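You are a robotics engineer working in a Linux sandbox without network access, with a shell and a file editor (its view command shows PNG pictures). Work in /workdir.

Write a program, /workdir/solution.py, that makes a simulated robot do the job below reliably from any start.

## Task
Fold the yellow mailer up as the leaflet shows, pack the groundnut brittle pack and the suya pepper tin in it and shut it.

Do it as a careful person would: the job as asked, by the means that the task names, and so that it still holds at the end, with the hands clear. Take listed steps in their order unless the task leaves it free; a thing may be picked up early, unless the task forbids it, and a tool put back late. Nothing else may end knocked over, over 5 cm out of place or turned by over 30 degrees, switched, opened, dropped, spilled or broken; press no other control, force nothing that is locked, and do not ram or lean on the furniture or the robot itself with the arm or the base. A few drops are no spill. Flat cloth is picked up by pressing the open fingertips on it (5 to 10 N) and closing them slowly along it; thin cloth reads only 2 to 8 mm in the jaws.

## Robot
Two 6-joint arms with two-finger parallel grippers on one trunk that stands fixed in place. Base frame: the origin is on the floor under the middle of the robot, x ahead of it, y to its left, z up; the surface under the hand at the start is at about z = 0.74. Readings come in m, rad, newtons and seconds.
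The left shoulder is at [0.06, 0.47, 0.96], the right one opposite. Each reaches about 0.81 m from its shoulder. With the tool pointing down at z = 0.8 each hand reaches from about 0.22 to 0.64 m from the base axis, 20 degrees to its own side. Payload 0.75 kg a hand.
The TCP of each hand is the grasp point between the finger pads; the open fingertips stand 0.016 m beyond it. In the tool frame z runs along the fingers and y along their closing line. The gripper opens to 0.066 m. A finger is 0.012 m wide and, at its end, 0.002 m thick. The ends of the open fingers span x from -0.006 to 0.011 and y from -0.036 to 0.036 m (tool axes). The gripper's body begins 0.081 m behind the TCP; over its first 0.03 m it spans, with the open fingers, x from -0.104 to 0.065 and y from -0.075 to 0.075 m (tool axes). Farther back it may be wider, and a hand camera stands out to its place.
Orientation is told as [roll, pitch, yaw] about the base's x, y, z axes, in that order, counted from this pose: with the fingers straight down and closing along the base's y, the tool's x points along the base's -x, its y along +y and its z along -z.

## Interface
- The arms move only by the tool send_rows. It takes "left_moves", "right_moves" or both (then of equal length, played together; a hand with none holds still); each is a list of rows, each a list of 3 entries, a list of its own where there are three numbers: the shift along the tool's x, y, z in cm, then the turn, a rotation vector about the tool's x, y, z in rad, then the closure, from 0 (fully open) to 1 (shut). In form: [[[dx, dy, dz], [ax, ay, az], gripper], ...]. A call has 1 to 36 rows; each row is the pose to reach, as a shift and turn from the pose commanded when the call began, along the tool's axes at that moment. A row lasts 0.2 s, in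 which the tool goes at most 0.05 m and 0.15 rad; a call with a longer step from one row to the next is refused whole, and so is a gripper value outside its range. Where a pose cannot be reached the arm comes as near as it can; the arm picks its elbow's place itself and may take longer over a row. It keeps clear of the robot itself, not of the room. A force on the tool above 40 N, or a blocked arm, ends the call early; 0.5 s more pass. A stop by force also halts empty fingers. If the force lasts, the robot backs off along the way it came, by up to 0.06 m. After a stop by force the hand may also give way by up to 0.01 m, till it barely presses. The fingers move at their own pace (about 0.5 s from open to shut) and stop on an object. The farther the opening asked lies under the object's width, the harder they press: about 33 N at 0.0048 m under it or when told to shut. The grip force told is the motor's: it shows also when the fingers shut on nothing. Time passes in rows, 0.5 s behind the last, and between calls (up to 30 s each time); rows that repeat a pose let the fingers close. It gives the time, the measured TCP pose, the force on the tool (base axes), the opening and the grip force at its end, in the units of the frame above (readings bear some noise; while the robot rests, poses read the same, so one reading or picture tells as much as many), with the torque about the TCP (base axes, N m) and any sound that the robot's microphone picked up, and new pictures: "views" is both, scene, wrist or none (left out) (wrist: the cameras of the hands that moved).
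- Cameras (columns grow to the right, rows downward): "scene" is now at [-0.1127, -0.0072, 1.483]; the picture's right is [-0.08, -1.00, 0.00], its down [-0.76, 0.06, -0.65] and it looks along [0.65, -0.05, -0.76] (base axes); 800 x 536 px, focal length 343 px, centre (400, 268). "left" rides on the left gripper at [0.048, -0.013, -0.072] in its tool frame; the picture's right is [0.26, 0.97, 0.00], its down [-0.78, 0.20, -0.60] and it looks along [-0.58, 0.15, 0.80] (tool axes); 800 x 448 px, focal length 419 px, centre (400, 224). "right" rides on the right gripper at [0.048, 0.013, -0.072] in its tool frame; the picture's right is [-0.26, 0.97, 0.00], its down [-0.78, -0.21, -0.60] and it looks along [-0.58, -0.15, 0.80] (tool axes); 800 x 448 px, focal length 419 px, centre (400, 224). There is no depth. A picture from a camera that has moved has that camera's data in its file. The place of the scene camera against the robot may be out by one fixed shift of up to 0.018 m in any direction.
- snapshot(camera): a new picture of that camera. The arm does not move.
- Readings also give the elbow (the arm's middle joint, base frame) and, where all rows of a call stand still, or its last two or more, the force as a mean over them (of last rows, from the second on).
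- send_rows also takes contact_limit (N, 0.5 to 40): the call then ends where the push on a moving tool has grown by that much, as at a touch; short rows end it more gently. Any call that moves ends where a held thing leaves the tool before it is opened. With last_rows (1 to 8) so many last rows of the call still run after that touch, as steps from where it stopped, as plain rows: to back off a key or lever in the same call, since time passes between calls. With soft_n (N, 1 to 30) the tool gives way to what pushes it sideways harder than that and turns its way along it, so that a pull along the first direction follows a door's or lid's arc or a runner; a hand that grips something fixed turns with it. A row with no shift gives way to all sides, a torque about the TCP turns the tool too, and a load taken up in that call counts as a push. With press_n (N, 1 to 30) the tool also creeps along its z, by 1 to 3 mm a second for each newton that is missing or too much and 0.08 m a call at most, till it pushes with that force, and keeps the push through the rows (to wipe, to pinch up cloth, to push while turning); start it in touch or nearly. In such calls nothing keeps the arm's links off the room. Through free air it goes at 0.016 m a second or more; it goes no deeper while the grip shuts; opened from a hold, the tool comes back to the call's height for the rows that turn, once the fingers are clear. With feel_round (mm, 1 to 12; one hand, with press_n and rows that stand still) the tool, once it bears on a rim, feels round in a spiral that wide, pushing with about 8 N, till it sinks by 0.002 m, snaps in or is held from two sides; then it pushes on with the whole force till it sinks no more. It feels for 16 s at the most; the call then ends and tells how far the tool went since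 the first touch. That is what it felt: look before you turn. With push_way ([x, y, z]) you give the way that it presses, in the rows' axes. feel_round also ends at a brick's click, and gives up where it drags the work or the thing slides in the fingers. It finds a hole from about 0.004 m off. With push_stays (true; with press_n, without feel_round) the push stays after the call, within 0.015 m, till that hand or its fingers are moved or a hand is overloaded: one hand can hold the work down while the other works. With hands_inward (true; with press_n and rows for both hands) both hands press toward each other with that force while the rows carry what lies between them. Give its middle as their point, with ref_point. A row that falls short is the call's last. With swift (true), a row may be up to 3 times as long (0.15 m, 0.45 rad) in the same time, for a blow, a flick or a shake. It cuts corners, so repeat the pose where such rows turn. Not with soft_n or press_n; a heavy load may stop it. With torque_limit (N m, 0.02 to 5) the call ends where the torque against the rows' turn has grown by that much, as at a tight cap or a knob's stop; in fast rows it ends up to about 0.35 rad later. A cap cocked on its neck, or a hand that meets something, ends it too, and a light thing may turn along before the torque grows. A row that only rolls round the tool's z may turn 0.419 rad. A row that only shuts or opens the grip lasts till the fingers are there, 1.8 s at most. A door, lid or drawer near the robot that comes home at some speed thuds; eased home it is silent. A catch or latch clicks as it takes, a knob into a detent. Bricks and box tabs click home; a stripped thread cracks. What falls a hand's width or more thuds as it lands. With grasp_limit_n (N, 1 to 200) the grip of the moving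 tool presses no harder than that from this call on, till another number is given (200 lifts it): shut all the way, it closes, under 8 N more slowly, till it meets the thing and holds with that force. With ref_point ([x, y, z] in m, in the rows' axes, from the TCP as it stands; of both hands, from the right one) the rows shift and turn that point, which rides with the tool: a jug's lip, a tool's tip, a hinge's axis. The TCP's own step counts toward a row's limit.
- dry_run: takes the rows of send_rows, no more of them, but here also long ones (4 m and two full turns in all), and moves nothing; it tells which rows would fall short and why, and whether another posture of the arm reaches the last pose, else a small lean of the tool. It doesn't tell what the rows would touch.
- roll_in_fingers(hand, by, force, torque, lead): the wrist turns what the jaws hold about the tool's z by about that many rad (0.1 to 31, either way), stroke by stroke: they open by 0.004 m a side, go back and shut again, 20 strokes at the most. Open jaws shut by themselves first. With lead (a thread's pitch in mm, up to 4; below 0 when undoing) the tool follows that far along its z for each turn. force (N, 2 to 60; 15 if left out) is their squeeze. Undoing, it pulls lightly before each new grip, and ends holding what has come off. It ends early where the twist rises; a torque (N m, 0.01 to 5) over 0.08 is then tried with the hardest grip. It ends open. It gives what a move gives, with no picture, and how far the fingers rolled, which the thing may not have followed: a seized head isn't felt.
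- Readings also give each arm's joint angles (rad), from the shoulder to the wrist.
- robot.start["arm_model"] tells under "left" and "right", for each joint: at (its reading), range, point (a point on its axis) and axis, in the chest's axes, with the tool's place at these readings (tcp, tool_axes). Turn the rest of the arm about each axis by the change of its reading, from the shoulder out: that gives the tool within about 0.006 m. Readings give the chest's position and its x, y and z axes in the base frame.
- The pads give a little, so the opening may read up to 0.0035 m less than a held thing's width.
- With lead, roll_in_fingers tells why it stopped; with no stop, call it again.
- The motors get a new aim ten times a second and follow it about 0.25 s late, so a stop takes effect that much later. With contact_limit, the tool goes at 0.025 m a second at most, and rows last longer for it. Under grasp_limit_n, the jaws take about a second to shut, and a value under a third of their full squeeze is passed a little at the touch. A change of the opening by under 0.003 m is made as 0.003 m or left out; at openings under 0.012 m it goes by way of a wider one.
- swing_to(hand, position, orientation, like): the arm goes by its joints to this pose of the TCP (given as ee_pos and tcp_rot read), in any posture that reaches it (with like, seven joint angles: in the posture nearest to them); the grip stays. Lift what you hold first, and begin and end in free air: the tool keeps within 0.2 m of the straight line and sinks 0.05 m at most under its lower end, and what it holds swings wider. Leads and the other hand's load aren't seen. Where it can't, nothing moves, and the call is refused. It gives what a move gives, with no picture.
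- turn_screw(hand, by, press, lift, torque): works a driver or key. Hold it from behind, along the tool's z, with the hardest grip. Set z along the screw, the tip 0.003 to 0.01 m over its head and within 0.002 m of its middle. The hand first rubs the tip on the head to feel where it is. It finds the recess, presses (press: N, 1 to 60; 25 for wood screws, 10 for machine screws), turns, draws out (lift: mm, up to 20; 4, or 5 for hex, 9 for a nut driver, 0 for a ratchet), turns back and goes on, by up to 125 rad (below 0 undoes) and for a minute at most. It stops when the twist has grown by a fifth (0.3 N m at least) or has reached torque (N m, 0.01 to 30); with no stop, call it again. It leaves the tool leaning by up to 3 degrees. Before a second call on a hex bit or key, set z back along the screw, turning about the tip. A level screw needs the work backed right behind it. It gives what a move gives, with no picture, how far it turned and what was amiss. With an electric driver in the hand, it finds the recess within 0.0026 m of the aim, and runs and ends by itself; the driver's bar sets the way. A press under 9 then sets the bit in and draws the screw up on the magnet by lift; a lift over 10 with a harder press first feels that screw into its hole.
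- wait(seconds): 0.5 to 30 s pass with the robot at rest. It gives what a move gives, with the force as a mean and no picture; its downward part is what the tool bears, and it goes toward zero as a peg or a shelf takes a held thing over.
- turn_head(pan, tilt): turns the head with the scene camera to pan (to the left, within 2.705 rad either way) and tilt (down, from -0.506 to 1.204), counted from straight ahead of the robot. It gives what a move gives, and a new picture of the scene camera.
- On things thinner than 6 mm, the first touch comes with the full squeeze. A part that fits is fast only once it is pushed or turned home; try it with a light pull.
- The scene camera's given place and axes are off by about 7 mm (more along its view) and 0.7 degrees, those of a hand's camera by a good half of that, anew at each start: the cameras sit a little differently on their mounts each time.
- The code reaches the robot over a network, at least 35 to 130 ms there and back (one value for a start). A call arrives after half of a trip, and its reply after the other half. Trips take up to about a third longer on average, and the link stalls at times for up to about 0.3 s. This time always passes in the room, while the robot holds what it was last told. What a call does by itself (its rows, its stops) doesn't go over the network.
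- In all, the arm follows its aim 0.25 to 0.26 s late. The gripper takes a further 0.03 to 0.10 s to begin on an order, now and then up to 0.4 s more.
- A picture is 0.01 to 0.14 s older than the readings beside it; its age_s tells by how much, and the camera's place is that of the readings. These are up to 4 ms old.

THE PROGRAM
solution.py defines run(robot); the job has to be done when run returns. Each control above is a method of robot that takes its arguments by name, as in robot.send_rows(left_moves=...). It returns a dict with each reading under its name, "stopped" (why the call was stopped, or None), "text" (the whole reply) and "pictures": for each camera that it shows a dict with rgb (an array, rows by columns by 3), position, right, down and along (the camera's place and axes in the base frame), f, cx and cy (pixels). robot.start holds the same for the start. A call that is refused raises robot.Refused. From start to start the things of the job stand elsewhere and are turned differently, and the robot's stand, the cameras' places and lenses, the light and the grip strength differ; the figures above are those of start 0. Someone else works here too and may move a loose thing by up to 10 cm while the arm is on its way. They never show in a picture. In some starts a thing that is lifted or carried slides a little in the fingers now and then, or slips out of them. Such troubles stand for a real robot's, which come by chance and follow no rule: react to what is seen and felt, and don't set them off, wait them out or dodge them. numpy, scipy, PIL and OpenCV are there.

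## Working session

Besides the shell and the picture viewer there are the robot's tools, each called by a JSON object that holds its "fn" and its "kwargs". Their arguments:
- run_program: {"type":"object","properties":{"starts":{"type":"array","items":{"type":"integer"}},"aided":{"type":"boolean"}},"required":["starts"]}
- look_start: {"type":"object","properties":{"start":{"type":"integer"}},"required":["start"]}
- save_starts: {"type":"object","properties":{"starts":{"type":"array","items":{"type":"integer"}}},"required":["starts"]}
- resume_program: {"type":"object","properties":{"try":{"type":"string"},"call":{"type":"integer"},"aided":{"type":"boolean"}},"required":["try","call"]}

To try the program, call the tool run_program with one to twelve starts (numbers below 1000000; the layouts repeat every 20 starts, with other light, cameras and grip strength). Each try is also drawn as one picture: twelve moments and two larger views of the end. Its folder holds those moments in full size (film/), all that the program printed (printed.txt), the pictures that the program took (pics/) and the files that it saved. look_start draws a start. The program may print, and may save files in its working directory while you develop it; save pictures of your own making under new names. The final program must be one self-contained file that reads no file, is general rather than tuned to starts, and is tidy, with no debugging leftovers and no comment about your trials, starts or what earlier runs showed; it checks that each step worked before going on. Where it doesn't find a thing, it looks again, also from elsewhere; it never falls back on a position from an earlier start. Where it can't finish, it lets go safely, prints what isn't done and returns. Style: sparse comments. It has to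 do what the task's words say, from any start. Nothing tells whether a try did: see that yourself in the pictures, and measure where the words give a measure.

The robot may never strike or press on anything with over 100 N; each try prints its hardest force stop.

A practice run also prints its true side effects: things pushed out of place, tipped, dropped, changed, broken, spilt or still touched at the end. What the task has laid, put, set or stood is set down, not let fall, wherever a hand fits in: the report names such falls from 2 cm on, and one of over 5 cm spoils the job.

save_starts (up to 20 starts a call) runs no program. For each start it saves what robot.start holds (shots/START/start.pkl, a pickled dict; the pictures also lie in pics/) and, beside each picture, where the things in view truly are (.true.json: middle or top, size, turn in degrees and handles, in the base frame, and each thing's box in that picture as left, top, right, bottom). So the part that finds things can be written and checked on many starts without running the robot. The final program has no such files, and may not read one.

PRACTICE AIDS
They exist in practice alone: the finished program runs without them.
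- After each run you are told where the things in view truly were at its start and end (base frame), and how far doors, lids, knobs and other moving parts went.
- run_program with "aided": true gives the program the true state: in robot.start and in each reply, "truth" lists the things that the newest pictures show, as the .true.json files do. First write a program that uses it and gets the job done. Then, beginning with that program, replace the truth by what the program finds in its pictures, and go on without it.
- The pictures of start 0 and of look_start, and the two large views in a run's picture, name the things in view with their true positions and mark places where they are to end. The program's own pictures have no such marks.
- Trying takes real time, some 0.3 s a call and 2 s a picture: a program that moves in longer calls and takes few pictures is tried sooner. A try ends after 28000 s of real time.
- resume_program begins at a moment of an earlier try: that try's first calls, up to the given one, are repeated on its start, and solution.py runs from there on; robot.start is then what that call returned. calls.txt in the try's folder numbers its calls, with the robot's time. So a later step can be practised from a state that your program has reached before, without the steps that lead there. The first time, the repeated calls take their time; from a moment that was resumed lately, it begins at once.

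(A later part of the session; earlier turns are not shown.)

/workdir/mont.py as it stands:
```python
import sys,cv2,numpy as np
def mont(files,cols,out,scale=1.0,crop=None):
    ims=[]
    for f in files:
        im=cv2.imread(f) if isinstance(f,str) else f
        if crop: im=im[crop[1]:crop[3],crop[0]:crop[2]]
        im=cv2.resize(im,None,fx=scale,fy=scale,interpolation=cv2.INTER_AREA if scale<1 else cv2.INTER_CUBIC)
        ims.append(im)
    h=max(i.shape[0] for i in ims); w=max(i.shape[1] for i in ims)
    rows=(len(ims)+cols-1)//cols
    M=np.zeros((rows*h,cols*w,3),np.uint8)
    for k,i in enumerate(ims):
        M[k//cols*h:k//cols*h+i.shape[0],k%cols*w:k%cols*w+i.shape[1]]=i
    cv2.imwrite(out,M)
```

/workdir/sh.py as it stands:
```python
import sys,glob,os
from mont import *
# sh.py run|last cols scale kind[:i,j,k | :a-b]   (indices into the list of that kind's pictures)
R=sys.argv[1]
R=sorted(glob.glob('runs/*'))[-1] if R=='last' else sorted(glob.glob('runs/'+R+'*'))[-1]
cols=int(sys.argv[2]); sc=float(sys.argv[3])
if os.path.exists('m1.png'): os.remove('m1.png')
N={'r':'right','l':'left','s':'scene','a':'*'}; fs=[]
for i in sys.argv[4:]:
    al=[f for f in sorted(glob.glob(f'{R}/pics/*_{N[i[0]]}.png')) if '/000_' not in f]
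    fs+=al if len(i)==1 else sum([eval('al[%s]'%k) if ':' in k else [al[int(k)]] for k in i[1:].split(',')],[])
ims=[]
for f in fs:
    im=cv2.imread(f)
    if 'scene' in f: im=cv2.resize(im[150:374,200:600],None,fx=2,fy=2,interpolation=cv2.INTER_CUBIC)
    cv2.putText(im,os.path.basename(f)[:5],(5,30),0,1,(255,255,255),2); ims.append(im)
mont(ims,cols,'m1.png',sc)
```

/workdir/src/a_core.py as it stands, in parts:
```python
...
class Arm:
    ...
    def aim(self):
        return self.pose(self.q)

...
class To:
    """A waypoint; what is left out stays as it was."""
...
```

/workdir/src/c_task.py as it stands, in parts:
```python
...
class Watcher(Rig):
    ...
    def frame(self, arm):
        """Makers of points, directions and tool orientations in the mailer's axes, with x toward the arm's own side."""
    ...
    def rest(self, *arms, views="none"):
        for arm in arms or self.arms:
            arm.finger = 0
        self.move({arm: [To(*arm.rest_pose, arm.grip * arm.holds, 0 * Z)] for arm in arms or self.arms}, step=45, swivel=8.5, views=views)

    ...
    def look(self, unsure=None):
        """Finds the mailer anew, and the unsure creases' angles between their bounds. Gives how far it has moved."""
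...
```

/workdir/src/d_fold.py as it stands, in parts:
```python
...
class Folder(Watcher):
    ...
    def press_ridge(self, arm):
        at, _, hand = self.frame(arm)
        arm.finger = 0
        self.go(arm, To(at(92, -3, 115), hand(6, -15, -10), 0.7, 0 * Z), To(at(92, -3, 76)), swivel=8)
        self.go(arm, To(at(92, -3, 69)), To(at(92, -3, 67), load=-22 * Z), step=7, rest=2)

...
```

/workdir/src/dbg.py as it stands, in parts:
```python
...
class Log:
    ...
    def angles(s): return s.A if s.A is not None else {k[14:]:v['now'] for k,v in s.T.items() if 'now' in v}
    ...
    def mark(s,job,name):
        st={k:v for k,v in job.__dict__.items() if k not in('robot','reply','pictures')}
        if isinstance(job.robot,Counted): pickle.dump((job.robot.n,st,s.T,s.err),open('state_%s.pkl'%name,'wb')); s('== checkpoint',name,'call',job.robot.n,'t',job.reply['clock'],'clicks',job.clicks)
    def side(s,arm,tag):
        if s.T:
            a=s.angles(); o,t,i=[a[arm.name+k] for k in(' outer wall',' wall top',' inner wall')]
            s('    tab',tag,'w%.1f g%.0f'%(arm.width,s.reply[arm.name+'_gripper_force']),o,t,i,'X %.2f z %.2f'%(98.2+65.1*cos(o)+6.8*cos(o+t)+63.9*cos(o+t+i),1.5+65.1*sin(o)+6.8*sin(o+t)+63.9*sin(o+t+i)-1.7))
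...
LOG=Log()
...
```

```bash
cd /workdir; ./lg 058 150 | grep -v "ridge:1 "; python3 sh.py last 2 1 l:0 l:1 2>&1 | tail -1; ls runs/058*/pics | tr '\n' ' '
```

```text
189 experiment:8 |R p(92 -2 14) e(-1 3 2) F(-5 3 -0) w8   # M(364 11 743)y-88 t1 F=87 B=86 lid=-15 tuck=-2 lfe=91 rfe=90 lbe=90 rbe=90 ro=90 rt=70 ri=
    tab pinch w8.3 g33 90.0 69.9 110.2 X 91.93 z 3.34
      B 85.9 F 86.6 89.6 89.6
190 experiment:9 |R p(94 -4 12) e(1 1 0) F(-2 2 -2) w39   # M(363 10 744)y-89 t2 B=85 ri=109 
    tab open w39.2 g0 89.9 69.5 109.1 X 90.28 z 3.41
      B 85.1 F 86.6 89.6 89.5
191 experiment:10 |R p(88 -30 105) e(-2 0 5) F(-2 1 -4) w39   
193 ridge:2 |R p(93 0 72) e(1 3 5) F(4 -1 32) w20   # M(363 10 744)y-88 t1 B=87 
    tab ridge w20.2 g0 90.3 69.5 109.0 X 90.14 z 3.36
      B 86.9 F 86.6 90.0 89.9
194 ridge:3 |R p(94 -2 93) e(2 1 3) F(0 -0 -4) w21   # M(362 9 744)y-89 t2 B=85 
    tab off w21.2 g0 89.8 69.6 108.8 X 90.05 z 3.42
      B 84.7 F 86.6 89.5 89.5
195 nod:3 |L p(-94 26 31) e(-2 -0 -2) F(-1 -2 13) w2   # M(362 10 741)y-87 t0 B=90 lbe=89 
    tab nod w21.2 g0 89.9 69.6 108.8 X 90.05 z 3.41
      B 89.9 F 86.6 89.6 89.6
197 ridge:2 |R p(94 -1 72) e(2 2 5) F(6 -4 32) w20   
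    tab ridge B90 w20.2 g0 90.3 69.5 108.8 X 89.92 z 3.37
      B 90.4 F 86.6 90.0 89.9
198 ridge:3 |R p(93 -1 92) e(1 2 2) F(0 -1 -4) w21   # M(362 10 742)y-87 t0 
    tab off w21.2 g0 89.8 69.7 108.6 X 89.94 z 3.42
      B 90.5 F 86.6 89.5 89.6
200 ridge:2 |R p(89 -1 73) e(1 2 6) F(9 -6 35) w20   # M(362 10 741)y-87 t0 ri=108 
    tab ridge 88 w20.2 g0 89.8 70.3 107.9 X 89.80 z 3.35
      B 90.7 F 86.6 89.6 89.6
201 ridge:3 |R p(88 -1 90) e(0 2 -0) F(0 -0 -4) w21   
    tab off w21.2 g0 89.8 69.7 108.4 X 89.72 z 3.42
      B 90.9 F 86.6 89.5 89.6
202 experiment:17 |L p(-94 24 30) e(-1 -1 -2) F(1 0 2) w27   # M(360 10 742)y-87 t0 B=45 lbe=87 rbe=84 ro=52 rt=48 ri=55 
203 experiment:17 |L p(-91 -32 125) e(3 1 -1) F(7 3 -3) w27   
    tab let go w21.2 g0 51.7 48.0 55.1 X 79.58 z 84.80
      B 45.2 F 86.6 89.5 84.2
205 ridge:2 |R p(81 -1 81) e(-11 2 14) F(-7 3 30) w20   # rbe=96 ro=60 rt=42 ri=64 
    tab ridge free w20.2 g0 59.9 41.6 63.5 X 67.77 z 79.32
      B 45.2 F 86.6 89.5 96.1
206 ridge:3 |R p(94 -1 91) e(2 2 1) F(0 1 -5) w21   # M(360 10 742)y-87 t0 rbe=87 ro=52 rt=44 ri=62 
    tab off w21.2 g0 51.8 44.4 61.6 X 78.56 z 81.86
      B 45.2 F 86.6 89.5 86.9
207 rest:3   # lid=-13 
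208 experiment:21 |L p(2 -10 110) e(2 0 0) F(-4 -2 2) w66   
209 experiment:22 |L p(24 -11 55) e(-1 -1 0) F(-9 -3 1) w66   # M(360 10 741)y-87 t0 F=84 ro=51 rt=45 
    tab view w65.9 g0 51.4 44.7 61.5 X 79.01 z 81.79
      B 44.8 F 83.7 89.5 86.9
210 experiment:23 |L p(1 -11 131) e(1 -1 1) F(11 5 -1) w66   # M(360 10 742)y-87 t0 
255_left.json 255_left.png 256_left.json 256_left.png 
```

```bash
cd /workdir; cat > x1.py <<'E'
def experiment(s):
    arm,other=s.right,s.left
    at,way,hand=s.frame(arm)
    def t(tag): LOG.side(arm,tag)
    def go(*a,**k):
        with suppress(Stopped): s.go(arm,*a,**k)
    go(To(at(93,-5,14),grip=1.0),step=30,rest=5); t('pinch')
    go(To(at(94,-5,14),grip=0.7),step=12,rest=2); t('open')
    for f in (2,3,4,5,7):
        go(To(grip=1.0),step=30,rest=8,grasp_limit_n=f); t('light %d'%f)
        go(To(at(94,-5,9)),step=3,rest=1); t('stroke')
        go(To(grip=0.7),step=12,rest=2); t('open')
        go(To(at(94,-5,14)))
        if LOG.angles()['right wall top']>77: break
E
python3 mk.py exp right 057 x1.py
```

```text
runs/057_start0 ['== checkpoint right call 188 t 521.3 clicks 0\n']
1744 lines
```

{"fn": "resume_program", "kwargs": {"try": "057_start0", "call": 188, "aided": true}}

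```text
start 0: the program ran to its end; ended at 531 s after 6 calls; force stops 0; side effects: parcel left back ear is still touched; picture: runs/059_start0/film.png
truly, at the start (base frame, m): yellow mailer middle [0.38, -0.142, 0.741], turned -28.0 degrees; groundnut brittle pack middle [0.423, -0.402, 0.749], turned 6.0 degrees; yellow mailer inside top [0.382, -0.139, 0.743], turned -28.0 degrees; suya pepper tin middle [0.564, 0.239, 0.749], turned -50.0 degrees; yellow mailer front wall middle [0.338, -0.223, 0.741], turned to 0.0 degrees (shut 90.0, open 0.0); yellow mailer right front ear middle [0.445, -0.279, 0.741], turned to -0.0 degrees (shut 90.0, open 0.0); yellow mailer left front ear middle [0.231, -0.165, 0.741], turned to -0.0 degrees (shut 90.0, open 0.0); yellow mailer left back ear middle [0.316, -0.006, 0.741], turned to 0.0 degrees (shut 90.0, open 0.0); yellow mailer right outer wall middle [0.496, -0.204, 0.741], turned to -0.0 degrees (shut 90.0, open 0.0); yellow mailer left lid wing middle [0.368, 0.07, 0.741], turned to 0.0 degrees (shut 90.0, open 0.0); yellow mailer left outer wall middle [0.265, -0.081, 0.741], turned to -0.0 degrees (shut 90.0, open 0.0); yellow mailer left wall top middle [0.233, -0.064, 0.741], turned to 0.0 degrees (shut 90.0, open 0.0); yellow mailer left inner wall middle [0.202, -0.048, 0.741], turned to 0.0 degrees (shut 90.0, open 0.0); yellow mailer right wall top middle [0.528, -0.221, 0.741], turned to 0.0 degrees (shut 90.0, open 0.0); yellow mailer back wall middle [0.423, -0.061, 0.741], turned to -0.0 degrees (shut 90.0, open 0.0); yellow mailer right inner wall middle [0.559, -0.237, 0.741], turned to 0.0 degrees (shut 90.0, open 0.0)
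truly, at the end (base frame, m): yellow mailer middle [0.363, 0.008, 0.744], turned -88.0 degrees; groundnut brittle pack middle [0.393, -0.46, 0.749], turned 6.0 degrees; yellow mailer inside top [0.367, 0.009, 0.745], turned -88.0 degrees; suya pepper tin middle [0.402, 0.45, 0.749], turned 0.0 degrees; yellow mailer right outer wall middle [0.365, -0.09, 0.776], turned to 89.7 degrees (shut 90.0, open 0.0); yellow mailer right inner wall middle [0.365, -0.083, 0.778], turned to 101.9 degrees (shut 90.0, open 0.0); yellow mailer left back ear middle [0.395, 0.105, 0.779], turned to 89.5 degrees (shut 90.0, open 0.0); yellow mailer right front ear middle [0.33, -0.088, 0.775], turned to 89.5 degrees (shut 90.0, open 0.0); yellow mailer right wall top middle [0.364, -0.087, 0.81], turned to 77.3 degrees (shut 90.0, open 0.0); yellow mailer left front ear middle [0.325, 0.102, 0.775], turned to 90.6 degrees (shut 90.0, open 0.0); yellow mailer left outer wall middle [0.359, 0.139, 0.744], turned to 0.0 degrees (shut 90.0, open 0.0); yellow mailer left wall top middle [0.358, 0.175, 0.744], turned to -0.1 degrees (shut 90.0, open 0.0); yellow mailer left lid wing middle [0.44, 0.122, 0.866], turned to 0.2 degrees (shut 90.0, open 0.0); yellow mailer back wall middle [0.424, 0.01, 0.779], turned to 84.7 degrees (shut 90.0, open 0.0); yellow mailer front wall middle [0.301, 0.007, 0.774], turned to 86.6 degrees (shut 90.0, open 0.0); yellow mailer left inner wall middle [0.357, 0.21, 0.744], turned to 0.0 degrees (shut 90.0, open 0.0)
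truly, parts that move: yellow mailer front wall turns from 90 (shut) to 0 (open) degrees: 0 at the start, 0 to 86.9 on the way, 86.6 at the end; yellow mailer right front ear turns from 90 (shut) to 0 (open) degrees: -0 at the start, -0 to 89.5 on the way, 89.5 at the end; yellow mailer left front ear turns from 90 (shut) to 0 (open) degrees: -0 at the start, -0 to 90.6 on the way, 90.6 at the end; yellow mailer left back ear turns from 90 (shut) to 0 (open) degrees: 0 at the start, 0 to 89.9 on the way, 89.5 at the end; yellow mailer right outer wall turns from 90 (shut) to 0 (open) degrees: -0 at the start, -0 to 90 on the way, 89.7 at the end; yellow mailer left lid wing turns from 90 (shut) to 0 (open) degrees: 0 at the start, 0 to 0.2 on the way, 0.2 at the end; yellow mailer left outer wall turns from 90 (shut) to 0 (open) degrees: -0 at the start, -0 to 0.1 on the way, 0 at the end; yellow mailer left wall top turns from 90 (shut) to 0 (open) degrees: 0 at the start, -0.1 to 0 on the way, -0.1 at the end
The mailer is folded, packed and shut.
```

```bash
cd /workdir; ./lg 059 110 | sed 's/experiment//; s/# M([^)]*)y-*[0-9]* //'
```

```text
189 :6 |R p(93 -2 15) e(0 3 1) F(-5 3 -5) w8   t1 F=87 B=86 lid=-15 tuck=-2 lfe=
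    tab pinch w7.9 g33 90.0 70.3 109.8 X 91.91 z 3.29
190 :7 |R p(94 -3 15) e(-0 2 1) F(-6 4 -5) w20   t2 B=85 ri=109 
    tab open w20.2 g0 89.9 69.5 109.3 X 90.50 z 3.41
191 :9 |R p(94 -3 15) e(0 2 1) F(-5 3 1) w9   t2 ri=110 
    tab light 2 w8.6 g12 90.0 70.2 109.8 X 91.80 z 3.30
192 :10 |R p(94 -1 14) e(-0 4 5) F(4 -2 10) w9   # B=87 lbe=89 rt=73 ri=107 
    tab stroke w8.6 g12 90.0 72.8 107.4 X 91.93 z 3.01
193 :11 |R p(95 -3 8) e(1 2 -1) F(3 -2 2) w20   # B=85 lbe=90 rt=77 ri=102 
    tab open w19.8 g0 89.7 77.0 102.3 X 90.81 z 2.57
194 :12 |R p(97 -4 13) e(3 1 -1) F(-6 4 -4) w20   t2 
```

```bash
cd /workdir; cat > x1.py <<'E'
def experiment(s):
    arm,other=s.right,s.left
    at,way,hand=s.frame(arm)
    def t(tag): LOG.side(arm,tag)
    def go(*a,**k):
        with suppress(Stopped): s.go(arm,*a,**k)
    go(To(at(93,-5,16),grip=1.0),step=30,rest=5); t('pinch')
    go(To(),rest=3,grasp_limit_n=5); t('light')
    go(To(at(94,-5,12),load=-6*Z),step=4,rest=2); t('stroke')
    go(To(at(94,-5,9),load=-10*Z),step=4,rest=2); t('stroke')
    go(To(grip=0.7),step=4,rest=2,grasp_limit_n=200); t('open')
    go(To(grip=0.4,load=0*Z),To(at(90,-30,100))); t('up')
    s.press_ridge(arm); t('ridge'); LOG(s.clicks)
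    s.go(other, To(load=0 * Z), To(grip=0.6), step=12, rest=2)
    s.go(other, To(other.aim[0] - 110 * other.aim[1][:, 2]), step=30)
    s.go(arm, To(load=0 * Z), To(arm.aim[0] + 58 * Z)); t('free')
    s.rest(views='scene')
    s.look({"back wall": (0, 100), "lid": (-30, 6)})
    LOG.mark(s,6)
E
python3 mk.py exp right 057 x1.py
```

```text
runs/057_start0 ['== checkpoint right call 188 t 521.3 clicks 0\n']
1749 lines
```

{"fn": "resume_program", "kwargs": {"try": "057_start0", "call": 188, "aided": true}}

```text
start 0: the program ran to its end; ended at 546 s after 12 calls; force stops 0; side effects: none; picture: runs/060_start0/film.png
truly, at the start (base frame, m): yellow mailer middle [0.38, -0.142, 0.741], turned -28.0 degrees; groundnut brittle pack middle [0.423, -0.402, 0.749], turned 6.0 degrees; yellow mailer inside top [0.382, -0.139, 0.743], turned -28.0 degrees; suya pepper tin middle [0.564, 0.239, 0.749], turned -50.0 degrees; yellow mailer front wall middle [0.338, -0.223, 0.741], turned to 0.0 degrees (shut 90.0, open 0.0); yellow mailer right front ear middle [0.445, -0.279, 0.741], turned to -0.0 degrees (shut 90.0, open 0.0); yellow mailer left front ear middle [0.231, -0.165, 0.741], turned to -0.0 degrees (shut 90.0, open 0.0); yellow mailer left back ear middle [0.316, -0.006, 0.741], turned to 0.0 degrees (shut 90.0, open 0.0); yellow mailer right outer wall middle [0.496, -0.204, 0.741], turned to -0.0 degrees (shut 90.0, open 0.0); yellow mailer left lid wing middle [0.368, 0.07, 0.741], turned to 0.0 degrees (shut 90.0, open 0.0); yellow mailer left outer wall middle [0.265, -0.081, 0.741], turned to -0.0 degrees (shut 90.0, open 0.0); yellow mailer left wall top middle [0.233, -0.064, 0.741], turned to 0.0 degrees (shut 90.0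, open 0.0); yellow mailer left inner wall middle [0.202, -0.048, 0.741], turned to 0.0 degrees (shut 90.0, open 0.0); yellow mailer right wall top middle [0.528, -0.221, 0.741], turned to 0.0 degrees (shut 90.0, open 0.0); yellow mailer back wall middle [0.423, -0.061, 0.741], turned to -0.0 degrees (shut 90.0, open 0.0); yellow mailer right inner wall middle [0.559, -0.237, 0.741], turned to 0.0 degrees (shut 90.0, open 0.0)
truly, at the end (base frame, m): yellow mailer middle [0.38, -0.005, 0.741], turned -80.0 degrees; groundnut brittle pack middle [0.393, -0.46, 0.749], turned 6.0 degrees; yellow mailer inside top [0.384, -0.005, 0.743], turned -80.0 degrees; suya pepper tin middle [0.402, 0.45, 0.749], turned 0.0 degrees; yellow mailer left inner wall middle [0.345, 0.194, 0.742], turned to 0.0 degrees (shut 90.0, open 0.0); yellow mailer left lid wing middle [0.441, 0.118, 0.862], turned to 0.2 degrees (shut 90.0, open 0.0); yellow mailer left wall top middle [0.352, 0.159, 0.742], turned to -0.0 degrees (shut 90.0, open 0.0); yellow mailer right wall top middle [0.397, -0.099, 0.807], turned to 81.7 degrees (shut 90.0, open 0.0); yellow mailer right lid wing middle [0.48, -0.101, 0.861], turned to -1.4 degrees (shut 90.0, open 0.0); yellow mailer left outer wall middle [0.358, 0.124, 0.742], turned to 0.0 degrees (shut 90.0, open 0.0); yellow mailer right outer wall middle [0.397, -0.102, 0.774], turned to 89.6 degrees (shut 90.0, open 0.0); yellow mailer left back ear middle [0.398, 0.099, 0.774], turned to 78.3 degrees (shut 90.0, open 0.0); yellow mailer right inner wall middle [0.396, -0.095, 0.776], turned to 97.6 degrees (shut 90.0, open 0.0); yellow mailer left front ear middle [0.33, 0.082, 0.774], turned to 90.6 degrees (shut 90.0, open 0.0); yellow mailer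 tuck flap middle [0.487, 0.013, 0.943], turned to -1.4 degrees (shut 90.0, open 0.0); yellow mailer lid middle [0.46, 0.009, 0.861], turned to -14.5 degrees (shut 90.0, open 0.0)
truly, parts that move: yellow mailer front wall turns from 90 (shut) to 0 (open) degrees: 0 at the start, 0 to 88 on the way, 87.5 at the end; yellow mailer right front ear turns from 90 (shut) to 0 (open) degrees: -0 at the start, -0 to -0 on the way, -0 at the end; yellow mailer left front ear turns from 90 (shut) to 0 (open) degrees: -0 at the start, -0 to 90.6 on the way, 90.6 at the end; yellow mailer left back ear turns from 90 (shut) to 0 (open) degrees: 0 at the start, 0 to 89.7 on the way, 78.3 at the end; yellow mailer right outer wall turns from 90 (shut) to 0 (open) degrees: -0 at the start, -0 to 90 on the way, 89.6 at the end; yellow mailer left lid wing turns from 90 (shut) to 0 (open) degrees: 0 at the start, 0 to 0.2 on the way, 0.2 at the end; yellow mailer left outer wall turns from 90 (shut) to 0 (open) degrees: -0 at the start, -0 to 0.2 on the way, 0 at the end; yellow mailer left wall top turns from 90 (shut) to 0 (open) degrees: 0 at the start, -0.1 to 0 on the way, -0 at the end
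The mailer is folded, packed and shut.
```

```bash
cd /workdir; ./lg 060 130 | sed 's/experiment//; s/# M([^)]*)y-*[0-9]* //'
```

```text
189 :6 |R p(94 -4 16) e(1 1 -0) F(-6 4 -6) w8   t1 F=87 B=86 lid=-15 tuck=-2 lfe=91 rfe=90 lbe=90 rbe
    tab pinch w8.3 g33 90.0 70.6 109.5 X 91.90 z 3.26
190 :7 |R p(94 -4 17) e(1 1 1) F(-3 2 -5) w9   # ri=109 
    tab light w9.0 g8 89.9 71.0 109.1 X 91.89 z 3.22
191 :8 |R p(95 -3 12) e(1 2 0) F(2 0 11) w9  heard: click, click # B=87 lbe=89 rt=81 ri=99 
    tab stroke w9.0 g6 89.7 81.1 99.2 X 91.83 z 2.09
192 :9 |R p(95 -4 8) e(1 1 -1) F(-1 1 11) w9   t1 F=88 
    tab stroke w9.4 g5 90.0 81.1 99.2 X 91.82 z 2.05
193 :10 |R p(96 -4 5) e(2 1 -4) F(1 -1 10) w19   t1 ri=98 
    tab open w19.1 g0 89.6 81.2 98.1 X 90.72 z 2.10
194 :11 |R p(89 -31 103) e(-1 -1 3) F(-1 1 -4) w39   t1 lbe=79 
    tab up w39.2 g0 89.6 81.2 98.1 X 90.72 z 2.10
195 press_ridge:3 |R p(94 -1 76) e(2 2 -0) F(-2 1 2) w21   t1 lbe=78 
196 press_ridge:4 |R p(95 -4 62) e(3 -1 -5) F(-1 0 20) w20   # B=85 
    tab ridge w20.5 g0 89.6 81.2 98.0 X 90.60 z 2.10
2
197 :13 |L p(-91 30 38) e(2 2 3) F(1 2 -3) w27   t7 B=86 rt=82 
198 :14 |L p(-94 -24 135) e(-1 1 4) F(7 3 -2) w27   # lid=-14 
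199 :15 |R p(92 2 124) e(-0 5 -1) F(-1 -1 -4) w21   t0 
    tab free w21.2 g0 89.6 81.7 97.6 X 90.71 z 2.04
200 rest:3   # tuck=-1 
  look1 r0 q0.90 (384 -4 -79) d(1.3 1.2 0.2) B=87/86 lid=-15/-14
== checkpoint 6 call 200 t 546.3 clicks 2
```

```bash
cd /workdir; wc -l src/*.py; cat src/a_core.py src/c_task.py
```

```text
  286 src/a_core.py
  139 src/b2_fit.py
   69 src/b3_goods.py
  283 src/b_vision.py
  149 src/c_task.py
  381 src/d_fold.py
  140 src/dbg.py
  247 src/e_pack.py
   27 src/f_run.py
 1721 total
"""Folds the mailer, packs the tin and the pack, and shuts it. Lengths are in mm, angles in degrees unless said."""
import re
from contextlib import suppress

import cv2
import numpy as np
from scipy.ndimage import map_coordinates
from scipy.optimize import least_squares
from scipy.spatial.transform import Rotation

TABLE = 740.0
CARD = 3.0
JOINTS = [0, 1, 3, 4, 5, 6]
DOWN = np.diag([-1.0, 1.0, -1.0])
X, Y, Z = np.eye(3)


class Failed(Exception):
    """The job cannot go on."""


class Stopped(Exception):
    """A step went wrong and has to be begun anew."""


def vec(*a):
    return np.array(a, float)


def unit(v):
    return np.asarray(v, float) / np.linalg.norm(v)


def rotm(v):
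    return cv2.Rodrigues(np.asarray(v, float))[0]


def rotv(R):
    return Rotation.from_matrix(R).as_rotvec()


def turn(axis, degrees):
    return rotm(np.radians(degrees) * unit(axis))


def sin(degrees):
    return np.sin(np.radians(degrees))


def cos(degrees):
    return np.cos(np.radians(degrees))


def tan(degrees):
    return np.tan(np.radians(degrees))


def nearest_rotation(M):
    u, _, v = np.linalg.svd(np.array(M, float))
    return u @ v


def axes(z, y):
    """Tool orientation with the fingers along z and their closing line as near to y as that allows."""
    z = unit(z)
    y = unit(y - z * np.dot(y, z))
    return np.column_stack([np.cross(y, z), y, z])


# ---------------------------------------------------------------- arms

TIP = vec(3, 0, 16)
OPEN_WIDTH = 66.0
STIFFNESS = vec(80, 280, 350, 55, 80, 14)
BODY = np.array([(x, y, z) for xs, ys, zs in (((-24, 24), (-75, 75), (-81, -112)), ((41, 63), (-25, 25), (-69, -91)),
                                              ((-104, -60), (-25, 25), (-105, -160))) for x in xs for y in ys for z in zs])
DECK = vec(172, 833)
POSTURE = vec(0.5, -0.1, 2.1, 0, 1.2, -0.3)


class Arm:
    """One arm: its kinematics, its calibration and what it was last told."""

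    def __init__(self, name, start):
        model = start["arm_model"][name]
        chest = vec(0, 0, start["chest position"][2]) * 1000
        self.name = name
        self.side = 1 if name == "left" else -1
        self.at = vec(*model["at"])[JOINTS]
        self.limits = np.array(model["range"])[JOINTS]
        self.points = np.array(model["point"])[JOINTS] * 1000 + chest
        self.axes = np.array([unit(a) for a in np.array(model["axis"])[JOINTS]])
        self.tool = vec(*model["tcp"]) * 1000 + chest, nearest_rotation(np.array(model["tool_axes"]).T)
        self.offset = np.zeros(6)
        self.rest_pose = vec(330, 330 * self.side, 930), turn(Z, -45 * self.side) @ DOWN
        self.finger = 0
        self.grip = 0.0
        self.lean = np.zeros(6)
        self.read(start)
        self.told, self.q, self.load = self.reading, self.joints, np.zeros(3)
        cam = start["pictures"][name]
        p, R = self.told
        self.mount = (nearest_rotation([cam["right"], cam["down"], cam["along"]]) @ R,
                      R.T @ (vec(*cam["position"]) * 1000 - p))

    def read(self, reply):
        self.joints = vec(*reply[self.name + "_joint angles"])[JOINTS]
        self.reading = (vec(*reply[self.name + "_ee_pos"]) * 1000,
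                        Rotation.from_euler("xyz", reply[self.name + "_tcp_rot"]).as_matrix() @ DOWN)
        self.width = reply[self.name + "_gripper_width"] * 1000

    @property
    def holds(self):
        return self.grip > 0.99 and self.width > 30

    def choose_finger(self, R, direction):
        """Works from now on with the finger that lies this way when the tool stands as R."""
        self.finger = np.sign(direction @ R[:, 1])

    def give_way(self):
        """After a stop the robot holds the pose that it has got to."""
        self.q, self.lean = self.joints + self.offset, np.zeros(6)
        self.told = self.order(self.q, np.zeros(3))

    def chain(self, q):
        R, t, points, spins = np.eye(3), np.zeros(3), [], []
        for axis, point, angle in zip(self.axes, self.points, q - self.at):
            points.append(R @ point + t)
            spins.append(R @ axis)
            Q = rotm(axis * angle)
            R, t = R @ Q, R @ (point - Q @ point) + t
        return R @ self.tool[0] + t, R @ self.tool[1], np.array(points), np.array(spins)

    def solve(self, p, R, q):
        q = np.array(q, float)
        for _ in range(40):
            p1, R1, points, spins = self.chain(q)
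            miss = np.r_[p - p1, 200 * rotv(R @ R1.T)]
            if np.abs(miss).max() < 0.02:
                break
            J = np.r_[np.cross(spins, p1 - points).T, 200 * spins.T]
            step = np.linalg.solve(J.T @ J + np.eye(6), J.T @ miss)
            q += step * min(1, 0.4 / np.abs(step).max())
        return q

    def tip(self, grip=None):
        """The working point in the tool's frame: the tip of one finger, or the middle between both."""
        return TIP + self.finger * (1 - (self.grip if grip is None else grip)) * OPEN_WIDTH / 2 * Y

    def pose(self, q=None):
        """Where the working point and the tool are at these true joint angles (as measured, if left out)."""
        p, R = self.chain(self.joints + self.offset if q is None else q)[:2]
        return p + R @ self.tip(), R

    @property
    def aim(self):
        return self.pose(self.q)

    def reach(self, p, R):
        """How far the wrist is from the shoulder with the fingertips at p."""
        return np.linalg.norm(p - 216 * R[:, 2] - self.points[1])

    def fits(self, p, R):
        """Whether the hand can stand so: within reach, and clear of the robot's own deck."""
        body = p + (BODY - TIP) @ R.T
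        return self.reach(p, R) < 570 and np.linalg.norm(np.maximum(body[:, ::2] - DECK, 0), axis=1).min() > 13

    def slanted(self, p):
        """Fingers down at p, leaning toward the arm's own side as far as the reach asks for."""
        out = (p - self.points[0]) * [1, 1, 0]
        lean = np.clip((np.linalg.norm(out) - 490) / 4, 20, 42)
        return axes(-unit(unit(-out) + Y * self.side) * sin(lean) - Z * cos(lean), Y)

    def oriented(self, heading, along, across):
        """Fingers down with the camera toward heading (from ahead to the arm's own side), leaning along and across that."""
        d = vec(cos(heading), self.side * sin(heading), 0)
        z = -(Z + tan(along) * d + tan(across) * np.cross(Z, d))
        return axes(z, np.cross(z, d))

    def camera(self, joints):
        p, R = self.chain(joints + self.offset)[:2]
        return self.mount[0] @ R.T, p + R @ self.mount[1]

    def order(self, q, load):
        """The pose to command so that the soft joints come to q and press with the given force."""
        p, R, points, spins = self.chain(q)
        lever = lambda j, c: np.cross(spins[j], c - points[j])[2] / 1000
        play = vec(.002, .003 + .025 * abs(lever(1, points[4])), .008, .003, .0035, .003)
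        sag = -vec(0, .042 * lever(1, points[4]), .033 * lever(2, points[4]), .05 * lever(3, p), .012 * lever(4, p), 0)
        self.lean = np.clip(self.lean + (q - self.q) / (0.25 * play), -1, 1)
        self.q, self.load = q, load
        torque = np.cross(spins, p + R @ TIP - points) @ load / 1000
        return self.chain(q - self.offset + play * self.lean - sag + torque / STIFFNESS)[:2]


class To:
    """A waypoint; what is left out stays as it was."""

    def __init__(self, p=None, R=None, grip=None, load=None):
        self.values = p, R, grip, load


def within_limits(rows):
    """Splits the steps that are too long for one row. Each arm's list begins with the pose that it has now."""
    out = {arm: [] for arm in rows}
    for i in range(1, min(map(len, rows.values()))):
        steps = {arm: (r[i][0] - r[i - 1][0], rotv(r[i][1] @ r[i - 1][1].T), r[i][2] - r[i - 1][2]) for arm, r in rows.items()}
        count = 1 + int(max(max(np.linalg.norm(shift) / 49.5, np.linalg.norm(spin) / 0.149) for shift, spin, _ in steps.values()))
        for arm, (shift, spin, closing) in steps.items():
            p, R, grip = rows[arm][i - 1]
            out[arm] += [(p + f * shift, rotm(f * spin) @ R, float(np.clip(grip + f * closing, 0, 1)))
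                         for f in np.arange(1, count + 1) / count]
    return out


class Rig:
    """Both arms and the calls that move them."""

    def __init__(self, robot):
        self.robot = robot
        self.left, self.right = self.arms = Arm("left", robot.start), Arm("right", robot.start)
        self.reply, self.pictures, self.clicks = robot.start, {}, 0

    def take(self, reply):
        self.reply, self.pictures = reply, dict(reply.get("pictures") or {})
        self.clicks += str(reply.get("heard")).count("click")
        for arm in self.arms:
            arm.read(reply)

    def swing(self, arm, p, R):
        """Goes to a pose by the joints, which also makes the commanded pose known again after a stop."""
        q = arm.solve(p - R @ arm.tip(), R, POSTURE)
        told = arm.chain(q - arm.offset)[:2]
        self.take(self.robot.swing_to(hand=arm.name, position=(told[0] / 1000).tolist(), like=np.insert(q, 2, 0).tolist(),
                                      orientation=Rotation.from_matrix(told[1] @ DOWN).as_euler("xyz").tolist()))
        arm.told, arm.q, arm.lean, arm.load = told, q, np.zeros(6), np.zeros(3)
        LOG.note(self, [arm])  #DBG

    def wait(self, seconds):
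        if seconds:
            self.take(self.robot.wait(seconds=seconds))

    def move(self, paths, step=25.0, swivel=6.5, rest=0, views="none", **options):
        """Leads the arms together through their waypoints, at so many mm and degrees a row."""
        rows = {arm: [] for arm in paths}
        now = {arm: (*arm.aim, arm.grip, arm.load) for arm in paths}
        for i in range(max(map(len, paths.values()))):
            goal = {arm: tuple(old if new is None else new for old, new in zip(now[arm], path[i].values))
                    if i < len(path) else now[arm] for arm, path in paths.items()}
            spin = {arm: rotv(goal[arm][1] @ now[arm][1].T) for arm in paths}
            count = 1
            for arm in paths:
                angle = np.linalg.norm(spin[arm])
                way = np.linalg.norm(goal[arm][0] - now[arm][0]) + angle * np.linalg.norm(arm.tip())
                way += abs(goal[arm][2] - now[arm][2]) * 25
                way += np.linalg.norm(goal[arm][3] - now[arm][3]) * 2
                count = max(count, int(np.ceil(max(way / step, np.degrees(angle) / swivel) - 1e-3)))
            for arm in paths:
                for f in np.arange(1, count + 1) / count:
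                    p, grip, load = (now[arm][k] + f * (goal[arm][k] - now[arm][k]) for k in (0, 2, 3))
                    R = rotm(spin[arm] * f) @ now[arm][1]
                    q = arm.solve(p - R @ arm.tip(grip), R, arm.q)
                    LOG.reach(arm, q, p - R @ arm.tip(grip), R, grip)  #DBG
                    rows[arm].append((*arm.order(q, load), float(np.clip(grip, 0, 1))))
            now = goal
        rows = within_limits({arm: [(*arm.told, arm.grip)] + rows[arm] + rows[arm][-1:] * rest for arm in paths})
        total = min(map(len, rows.values()))
        for first in range(0, total, 36):
            moves = {}
            for arm in paths:
                p0, R0 = arm.told
                moves[arm.name + "_moves"] = [[(R0.T @ (p - p0) / 10).tolist(), rotv(R0.T @ R).tolist(), grip]
                                              for p, R, grip in rows[arm][first:first + 36]]
                *arm.told, arm.grip = rows[arm][first:first + 36][-1]
            if first + 36 >= total and views != "none":
                options["views"] = views
            self.take(self.robot.send_rows(**moves, **options))
            LOG.note(self, list(paths))  #DBG
            short = [arm for arm in paths if re.search(arm.name + r" hand out of reach.*short by (?!0\.0 m)", self.reply["text"])]
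            if self.reply["stopped"] or short:
                for arm in self.arms if self.reply["stopped"] else short:
                    arm.give_way()
                raise Stopped(self.reply["stopped"] or "out of reach")

    def go(self, arm, *waypoints, **options):
        self.move({arm: waypoints}, **options)


# ---------------------------------------------------------------- finding things and keeping track of them

SURVEY = ((-20, 200, 860, -60, 0, 0), (60, 170, 840, -110, 20, 10), (-30, 150, 830, -20, 20, -10), (110, 150, 850, -150, 15, 15),
          (0, 130, 820, -80, 40, 0), (-50, 140, 850, 15, 5, 0), (20, 120, 810, -125, 30, -10))


class Watcher(Rig):
    """Knows where the mailer lies and how far each crease is folded."""

    def __init__(self, robot):
        super().__init__(robot)
        self.head = np.zeros(6)
        self.box = self.goal = None
        self.angles = dict.fromkeys(NAMES[1:], 0.0)

    def frame(self, arm):
        """Makers of points, directions and tool orientations in the mailer's axes, with x toward the arm's own side."""
        def way(*v):
            return self.box.R @ (np.hstack(v) * [-arm.side, 1, 1])

        def at(*p):
            return self.box.origin + way(*p)

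        def hand(outward, lidward, camera):
            z = -way(tan(outward), tan(lidward), 1)
            return axes(z, np.cross(z, way(cos(camera), sin(camera), 0)))

        return at, way, hand

    def rest(self, *arms, views="none"):
        for arm in arms or self.arms:
            arm.finger = 0
        self.move({arm: [To(*arm.rest_pose, arm.grip * arm.holds, 0 * Z)] for arm in arms or self.arms}, step=45, swivel=8.5, views=views)

    def withdraw(self):
        """Lets go of the card and takes both hands away, from wherever they are."""
        for arm in sorted(self.arms, key=lambda a: -a.aim[0][2]):
            p, R = arm.aim
            back = p - R[:, 2] * np.clip(930 - p[2], 0, 50)
            for path in ([To(grip=arm.grip if arm.holds else min(arm.grip, 0.6), load=0 * Z)],
                         [To(back), To(vec(*back[:2], max(back[2], 890)))]):
                with suppress(Stopped):
                    self.go(arm, *path, step=15, rest=2)
            arm.finger = 0
            self.swing(arm, *arm.rest_pose)

    def scene(self):
        """The scene camera's view: the picture of the last move if that is still unused, or a new one."""
        picture = self.pictures.pop("scene", None) or self.robot.snapshot(camera="scene")["pictures"]["scene"]
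        view = View(picture)
        view.R, view.t = shifted((view.R, view.t), self.head)
        return view

    def hand_view(self, arm):
        picture = self.pictures.pop(arm.name, None) or self.robot.snapshot(camera=arm.name)["pictures"][arm.name]
        return View(picture, arm.camera(arm.joints), 3)

    def look(self, unsure=None):
        """Finds the mailer anew, and the unsure creases' angles between their bounds. Gives how far it has moved."""
        unsure = unsure or {}
        views = [self.scene()] + [self.hand_view(arm) for arm in self.arms if arm.name in self.pictures]
        best = (0, None, None)
        for reach, enough in ((0, 0.8), (35, 0.6), (130, 0.5)):
            place, angles = self.box, dict(self.angles)
            if reach:
                place = search_place(views[0], place, angles, reach)
            for _ in range(1 + bool(unsure)):
                for name, bounds in unsure.items():
                    angles[name] = search_angle(views, place, angles, name, *bounds)
                place, fitted, quality = fit_mailer(views, place, angles, dict.fromkeys(unsure, 8))
                angles.update({name: fitted[name] for name in unsure})
            best = max(best, (quality, place, angles), key=lambda found: found[0])
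            if best[0] > enough:
                moved = np.linalg.norm(best[1].points(BASE) - self.box.points(BASE), axis=1).max()
                LOG.looked(self, best, reach, views, unsure)  #DBG
                _, self.box, self.angles = best
                return moved
        LOG.looked(self, best, -1, views, unsure)  #DBG
        raise Stopped("the mailer is not to be made out")

    def confirm(self):
        """Looks once more just before a touch, as the mailer may have been moved meanwhile."""
        if self.look() > 15:
            raise Stopped("the mailer has been moved")

    def look_again(self, unsure):
        """Looks with the hands at rest, and if that fails, with their cameras too."""
        for pose in (None, SURVEY[0], SURVEY[3]):
            with suppress(Stopped):
                if pose:
                    self.move({arm: [To(*self.viewpoint(arm, self.box, pose, 130))] for arm in self.arms}, step=40, views="both")
                return self.look(unsure)
        raise Failed("the mailer is not to be made out")

    def until(self, done, unsure, step, *args, tries=4):
        """Does a step that works on the unsure creases, and does it over till the pictures show that it has worked."""
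        for _ in range(tries):
            if done():
                return
            try:
                step(*args)
                self.rest(views="scene")
            except Stopped as reason:
                LOG("STOPPED", reason)  #DBG
                self.withdraw()
            if unsure is not None:
                self.look_again(unsure)
        if not done():
            raise Failed("it did not work in %d tries" % tries)

    def viewpoint(self, arm, place, pose, higher=0):
        x, y, z, yaw, inward, forward = pose
        middle = place.at(0, 40, 0)
        return (vec(0.5 * (middle[0] + 350) + x, 0.5 * middle[1] + arm.side * y, z + higher),
                turn(X, -arm.side * inward) @ turn(Y, -forward) @ turn(Z, arm.side * yaw) @ DOWN)

    def find_blank(self):
        for pan, tilt in ((0.0, 0.95), (0.3, 0.85), (-0.3, 0.85)):
            self.take(self.robot.turn_head(pan=pan, tilt=tilt))
            overview = self.scene()
            score, place = search_blank(overview)
            LOG("blank", score, place.values)  #DBG
            if score > 0.6:
                return overview, place
        raise Failed("no flat blank is to be seen")

    def survey(self):
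        """Finds the blank, and by it how the arms and the cameras truly stand."""
        for arm in self.arms:
            self.swing(arm, *arm.rest_pose)
        overview, place = self.find_blank()
        for _ in range(3):
            taken = {arm: [] for arm in self.arms}
            for pose in SURVEY:
                self.move({arm: [To(*self.viewpoint(arm, place, pose))] for arm in self.arms}, step=35, swivel=8, rest=1, views="wrist")
                for arm in self.arms:
                    taken[arm].append((arm.joints, self.pictures.pop(arm.name)))
            self.rest()
            before, (overview, place) = place, self.find_blank()
            if np.abs(place.values - before.values).max() < 7:
                self.box = calibrate_arms(taken, place)
                reported = overview.R, overview.t
                fit_blank(overview, self.box, (16, 12, 8, 5, 3, 2))
                self.head = difference((overview.R, overview.t), reported)
                LOG.surveyed(self)  #DBG
                return
        raise Failed("the blank does not lie still")
```

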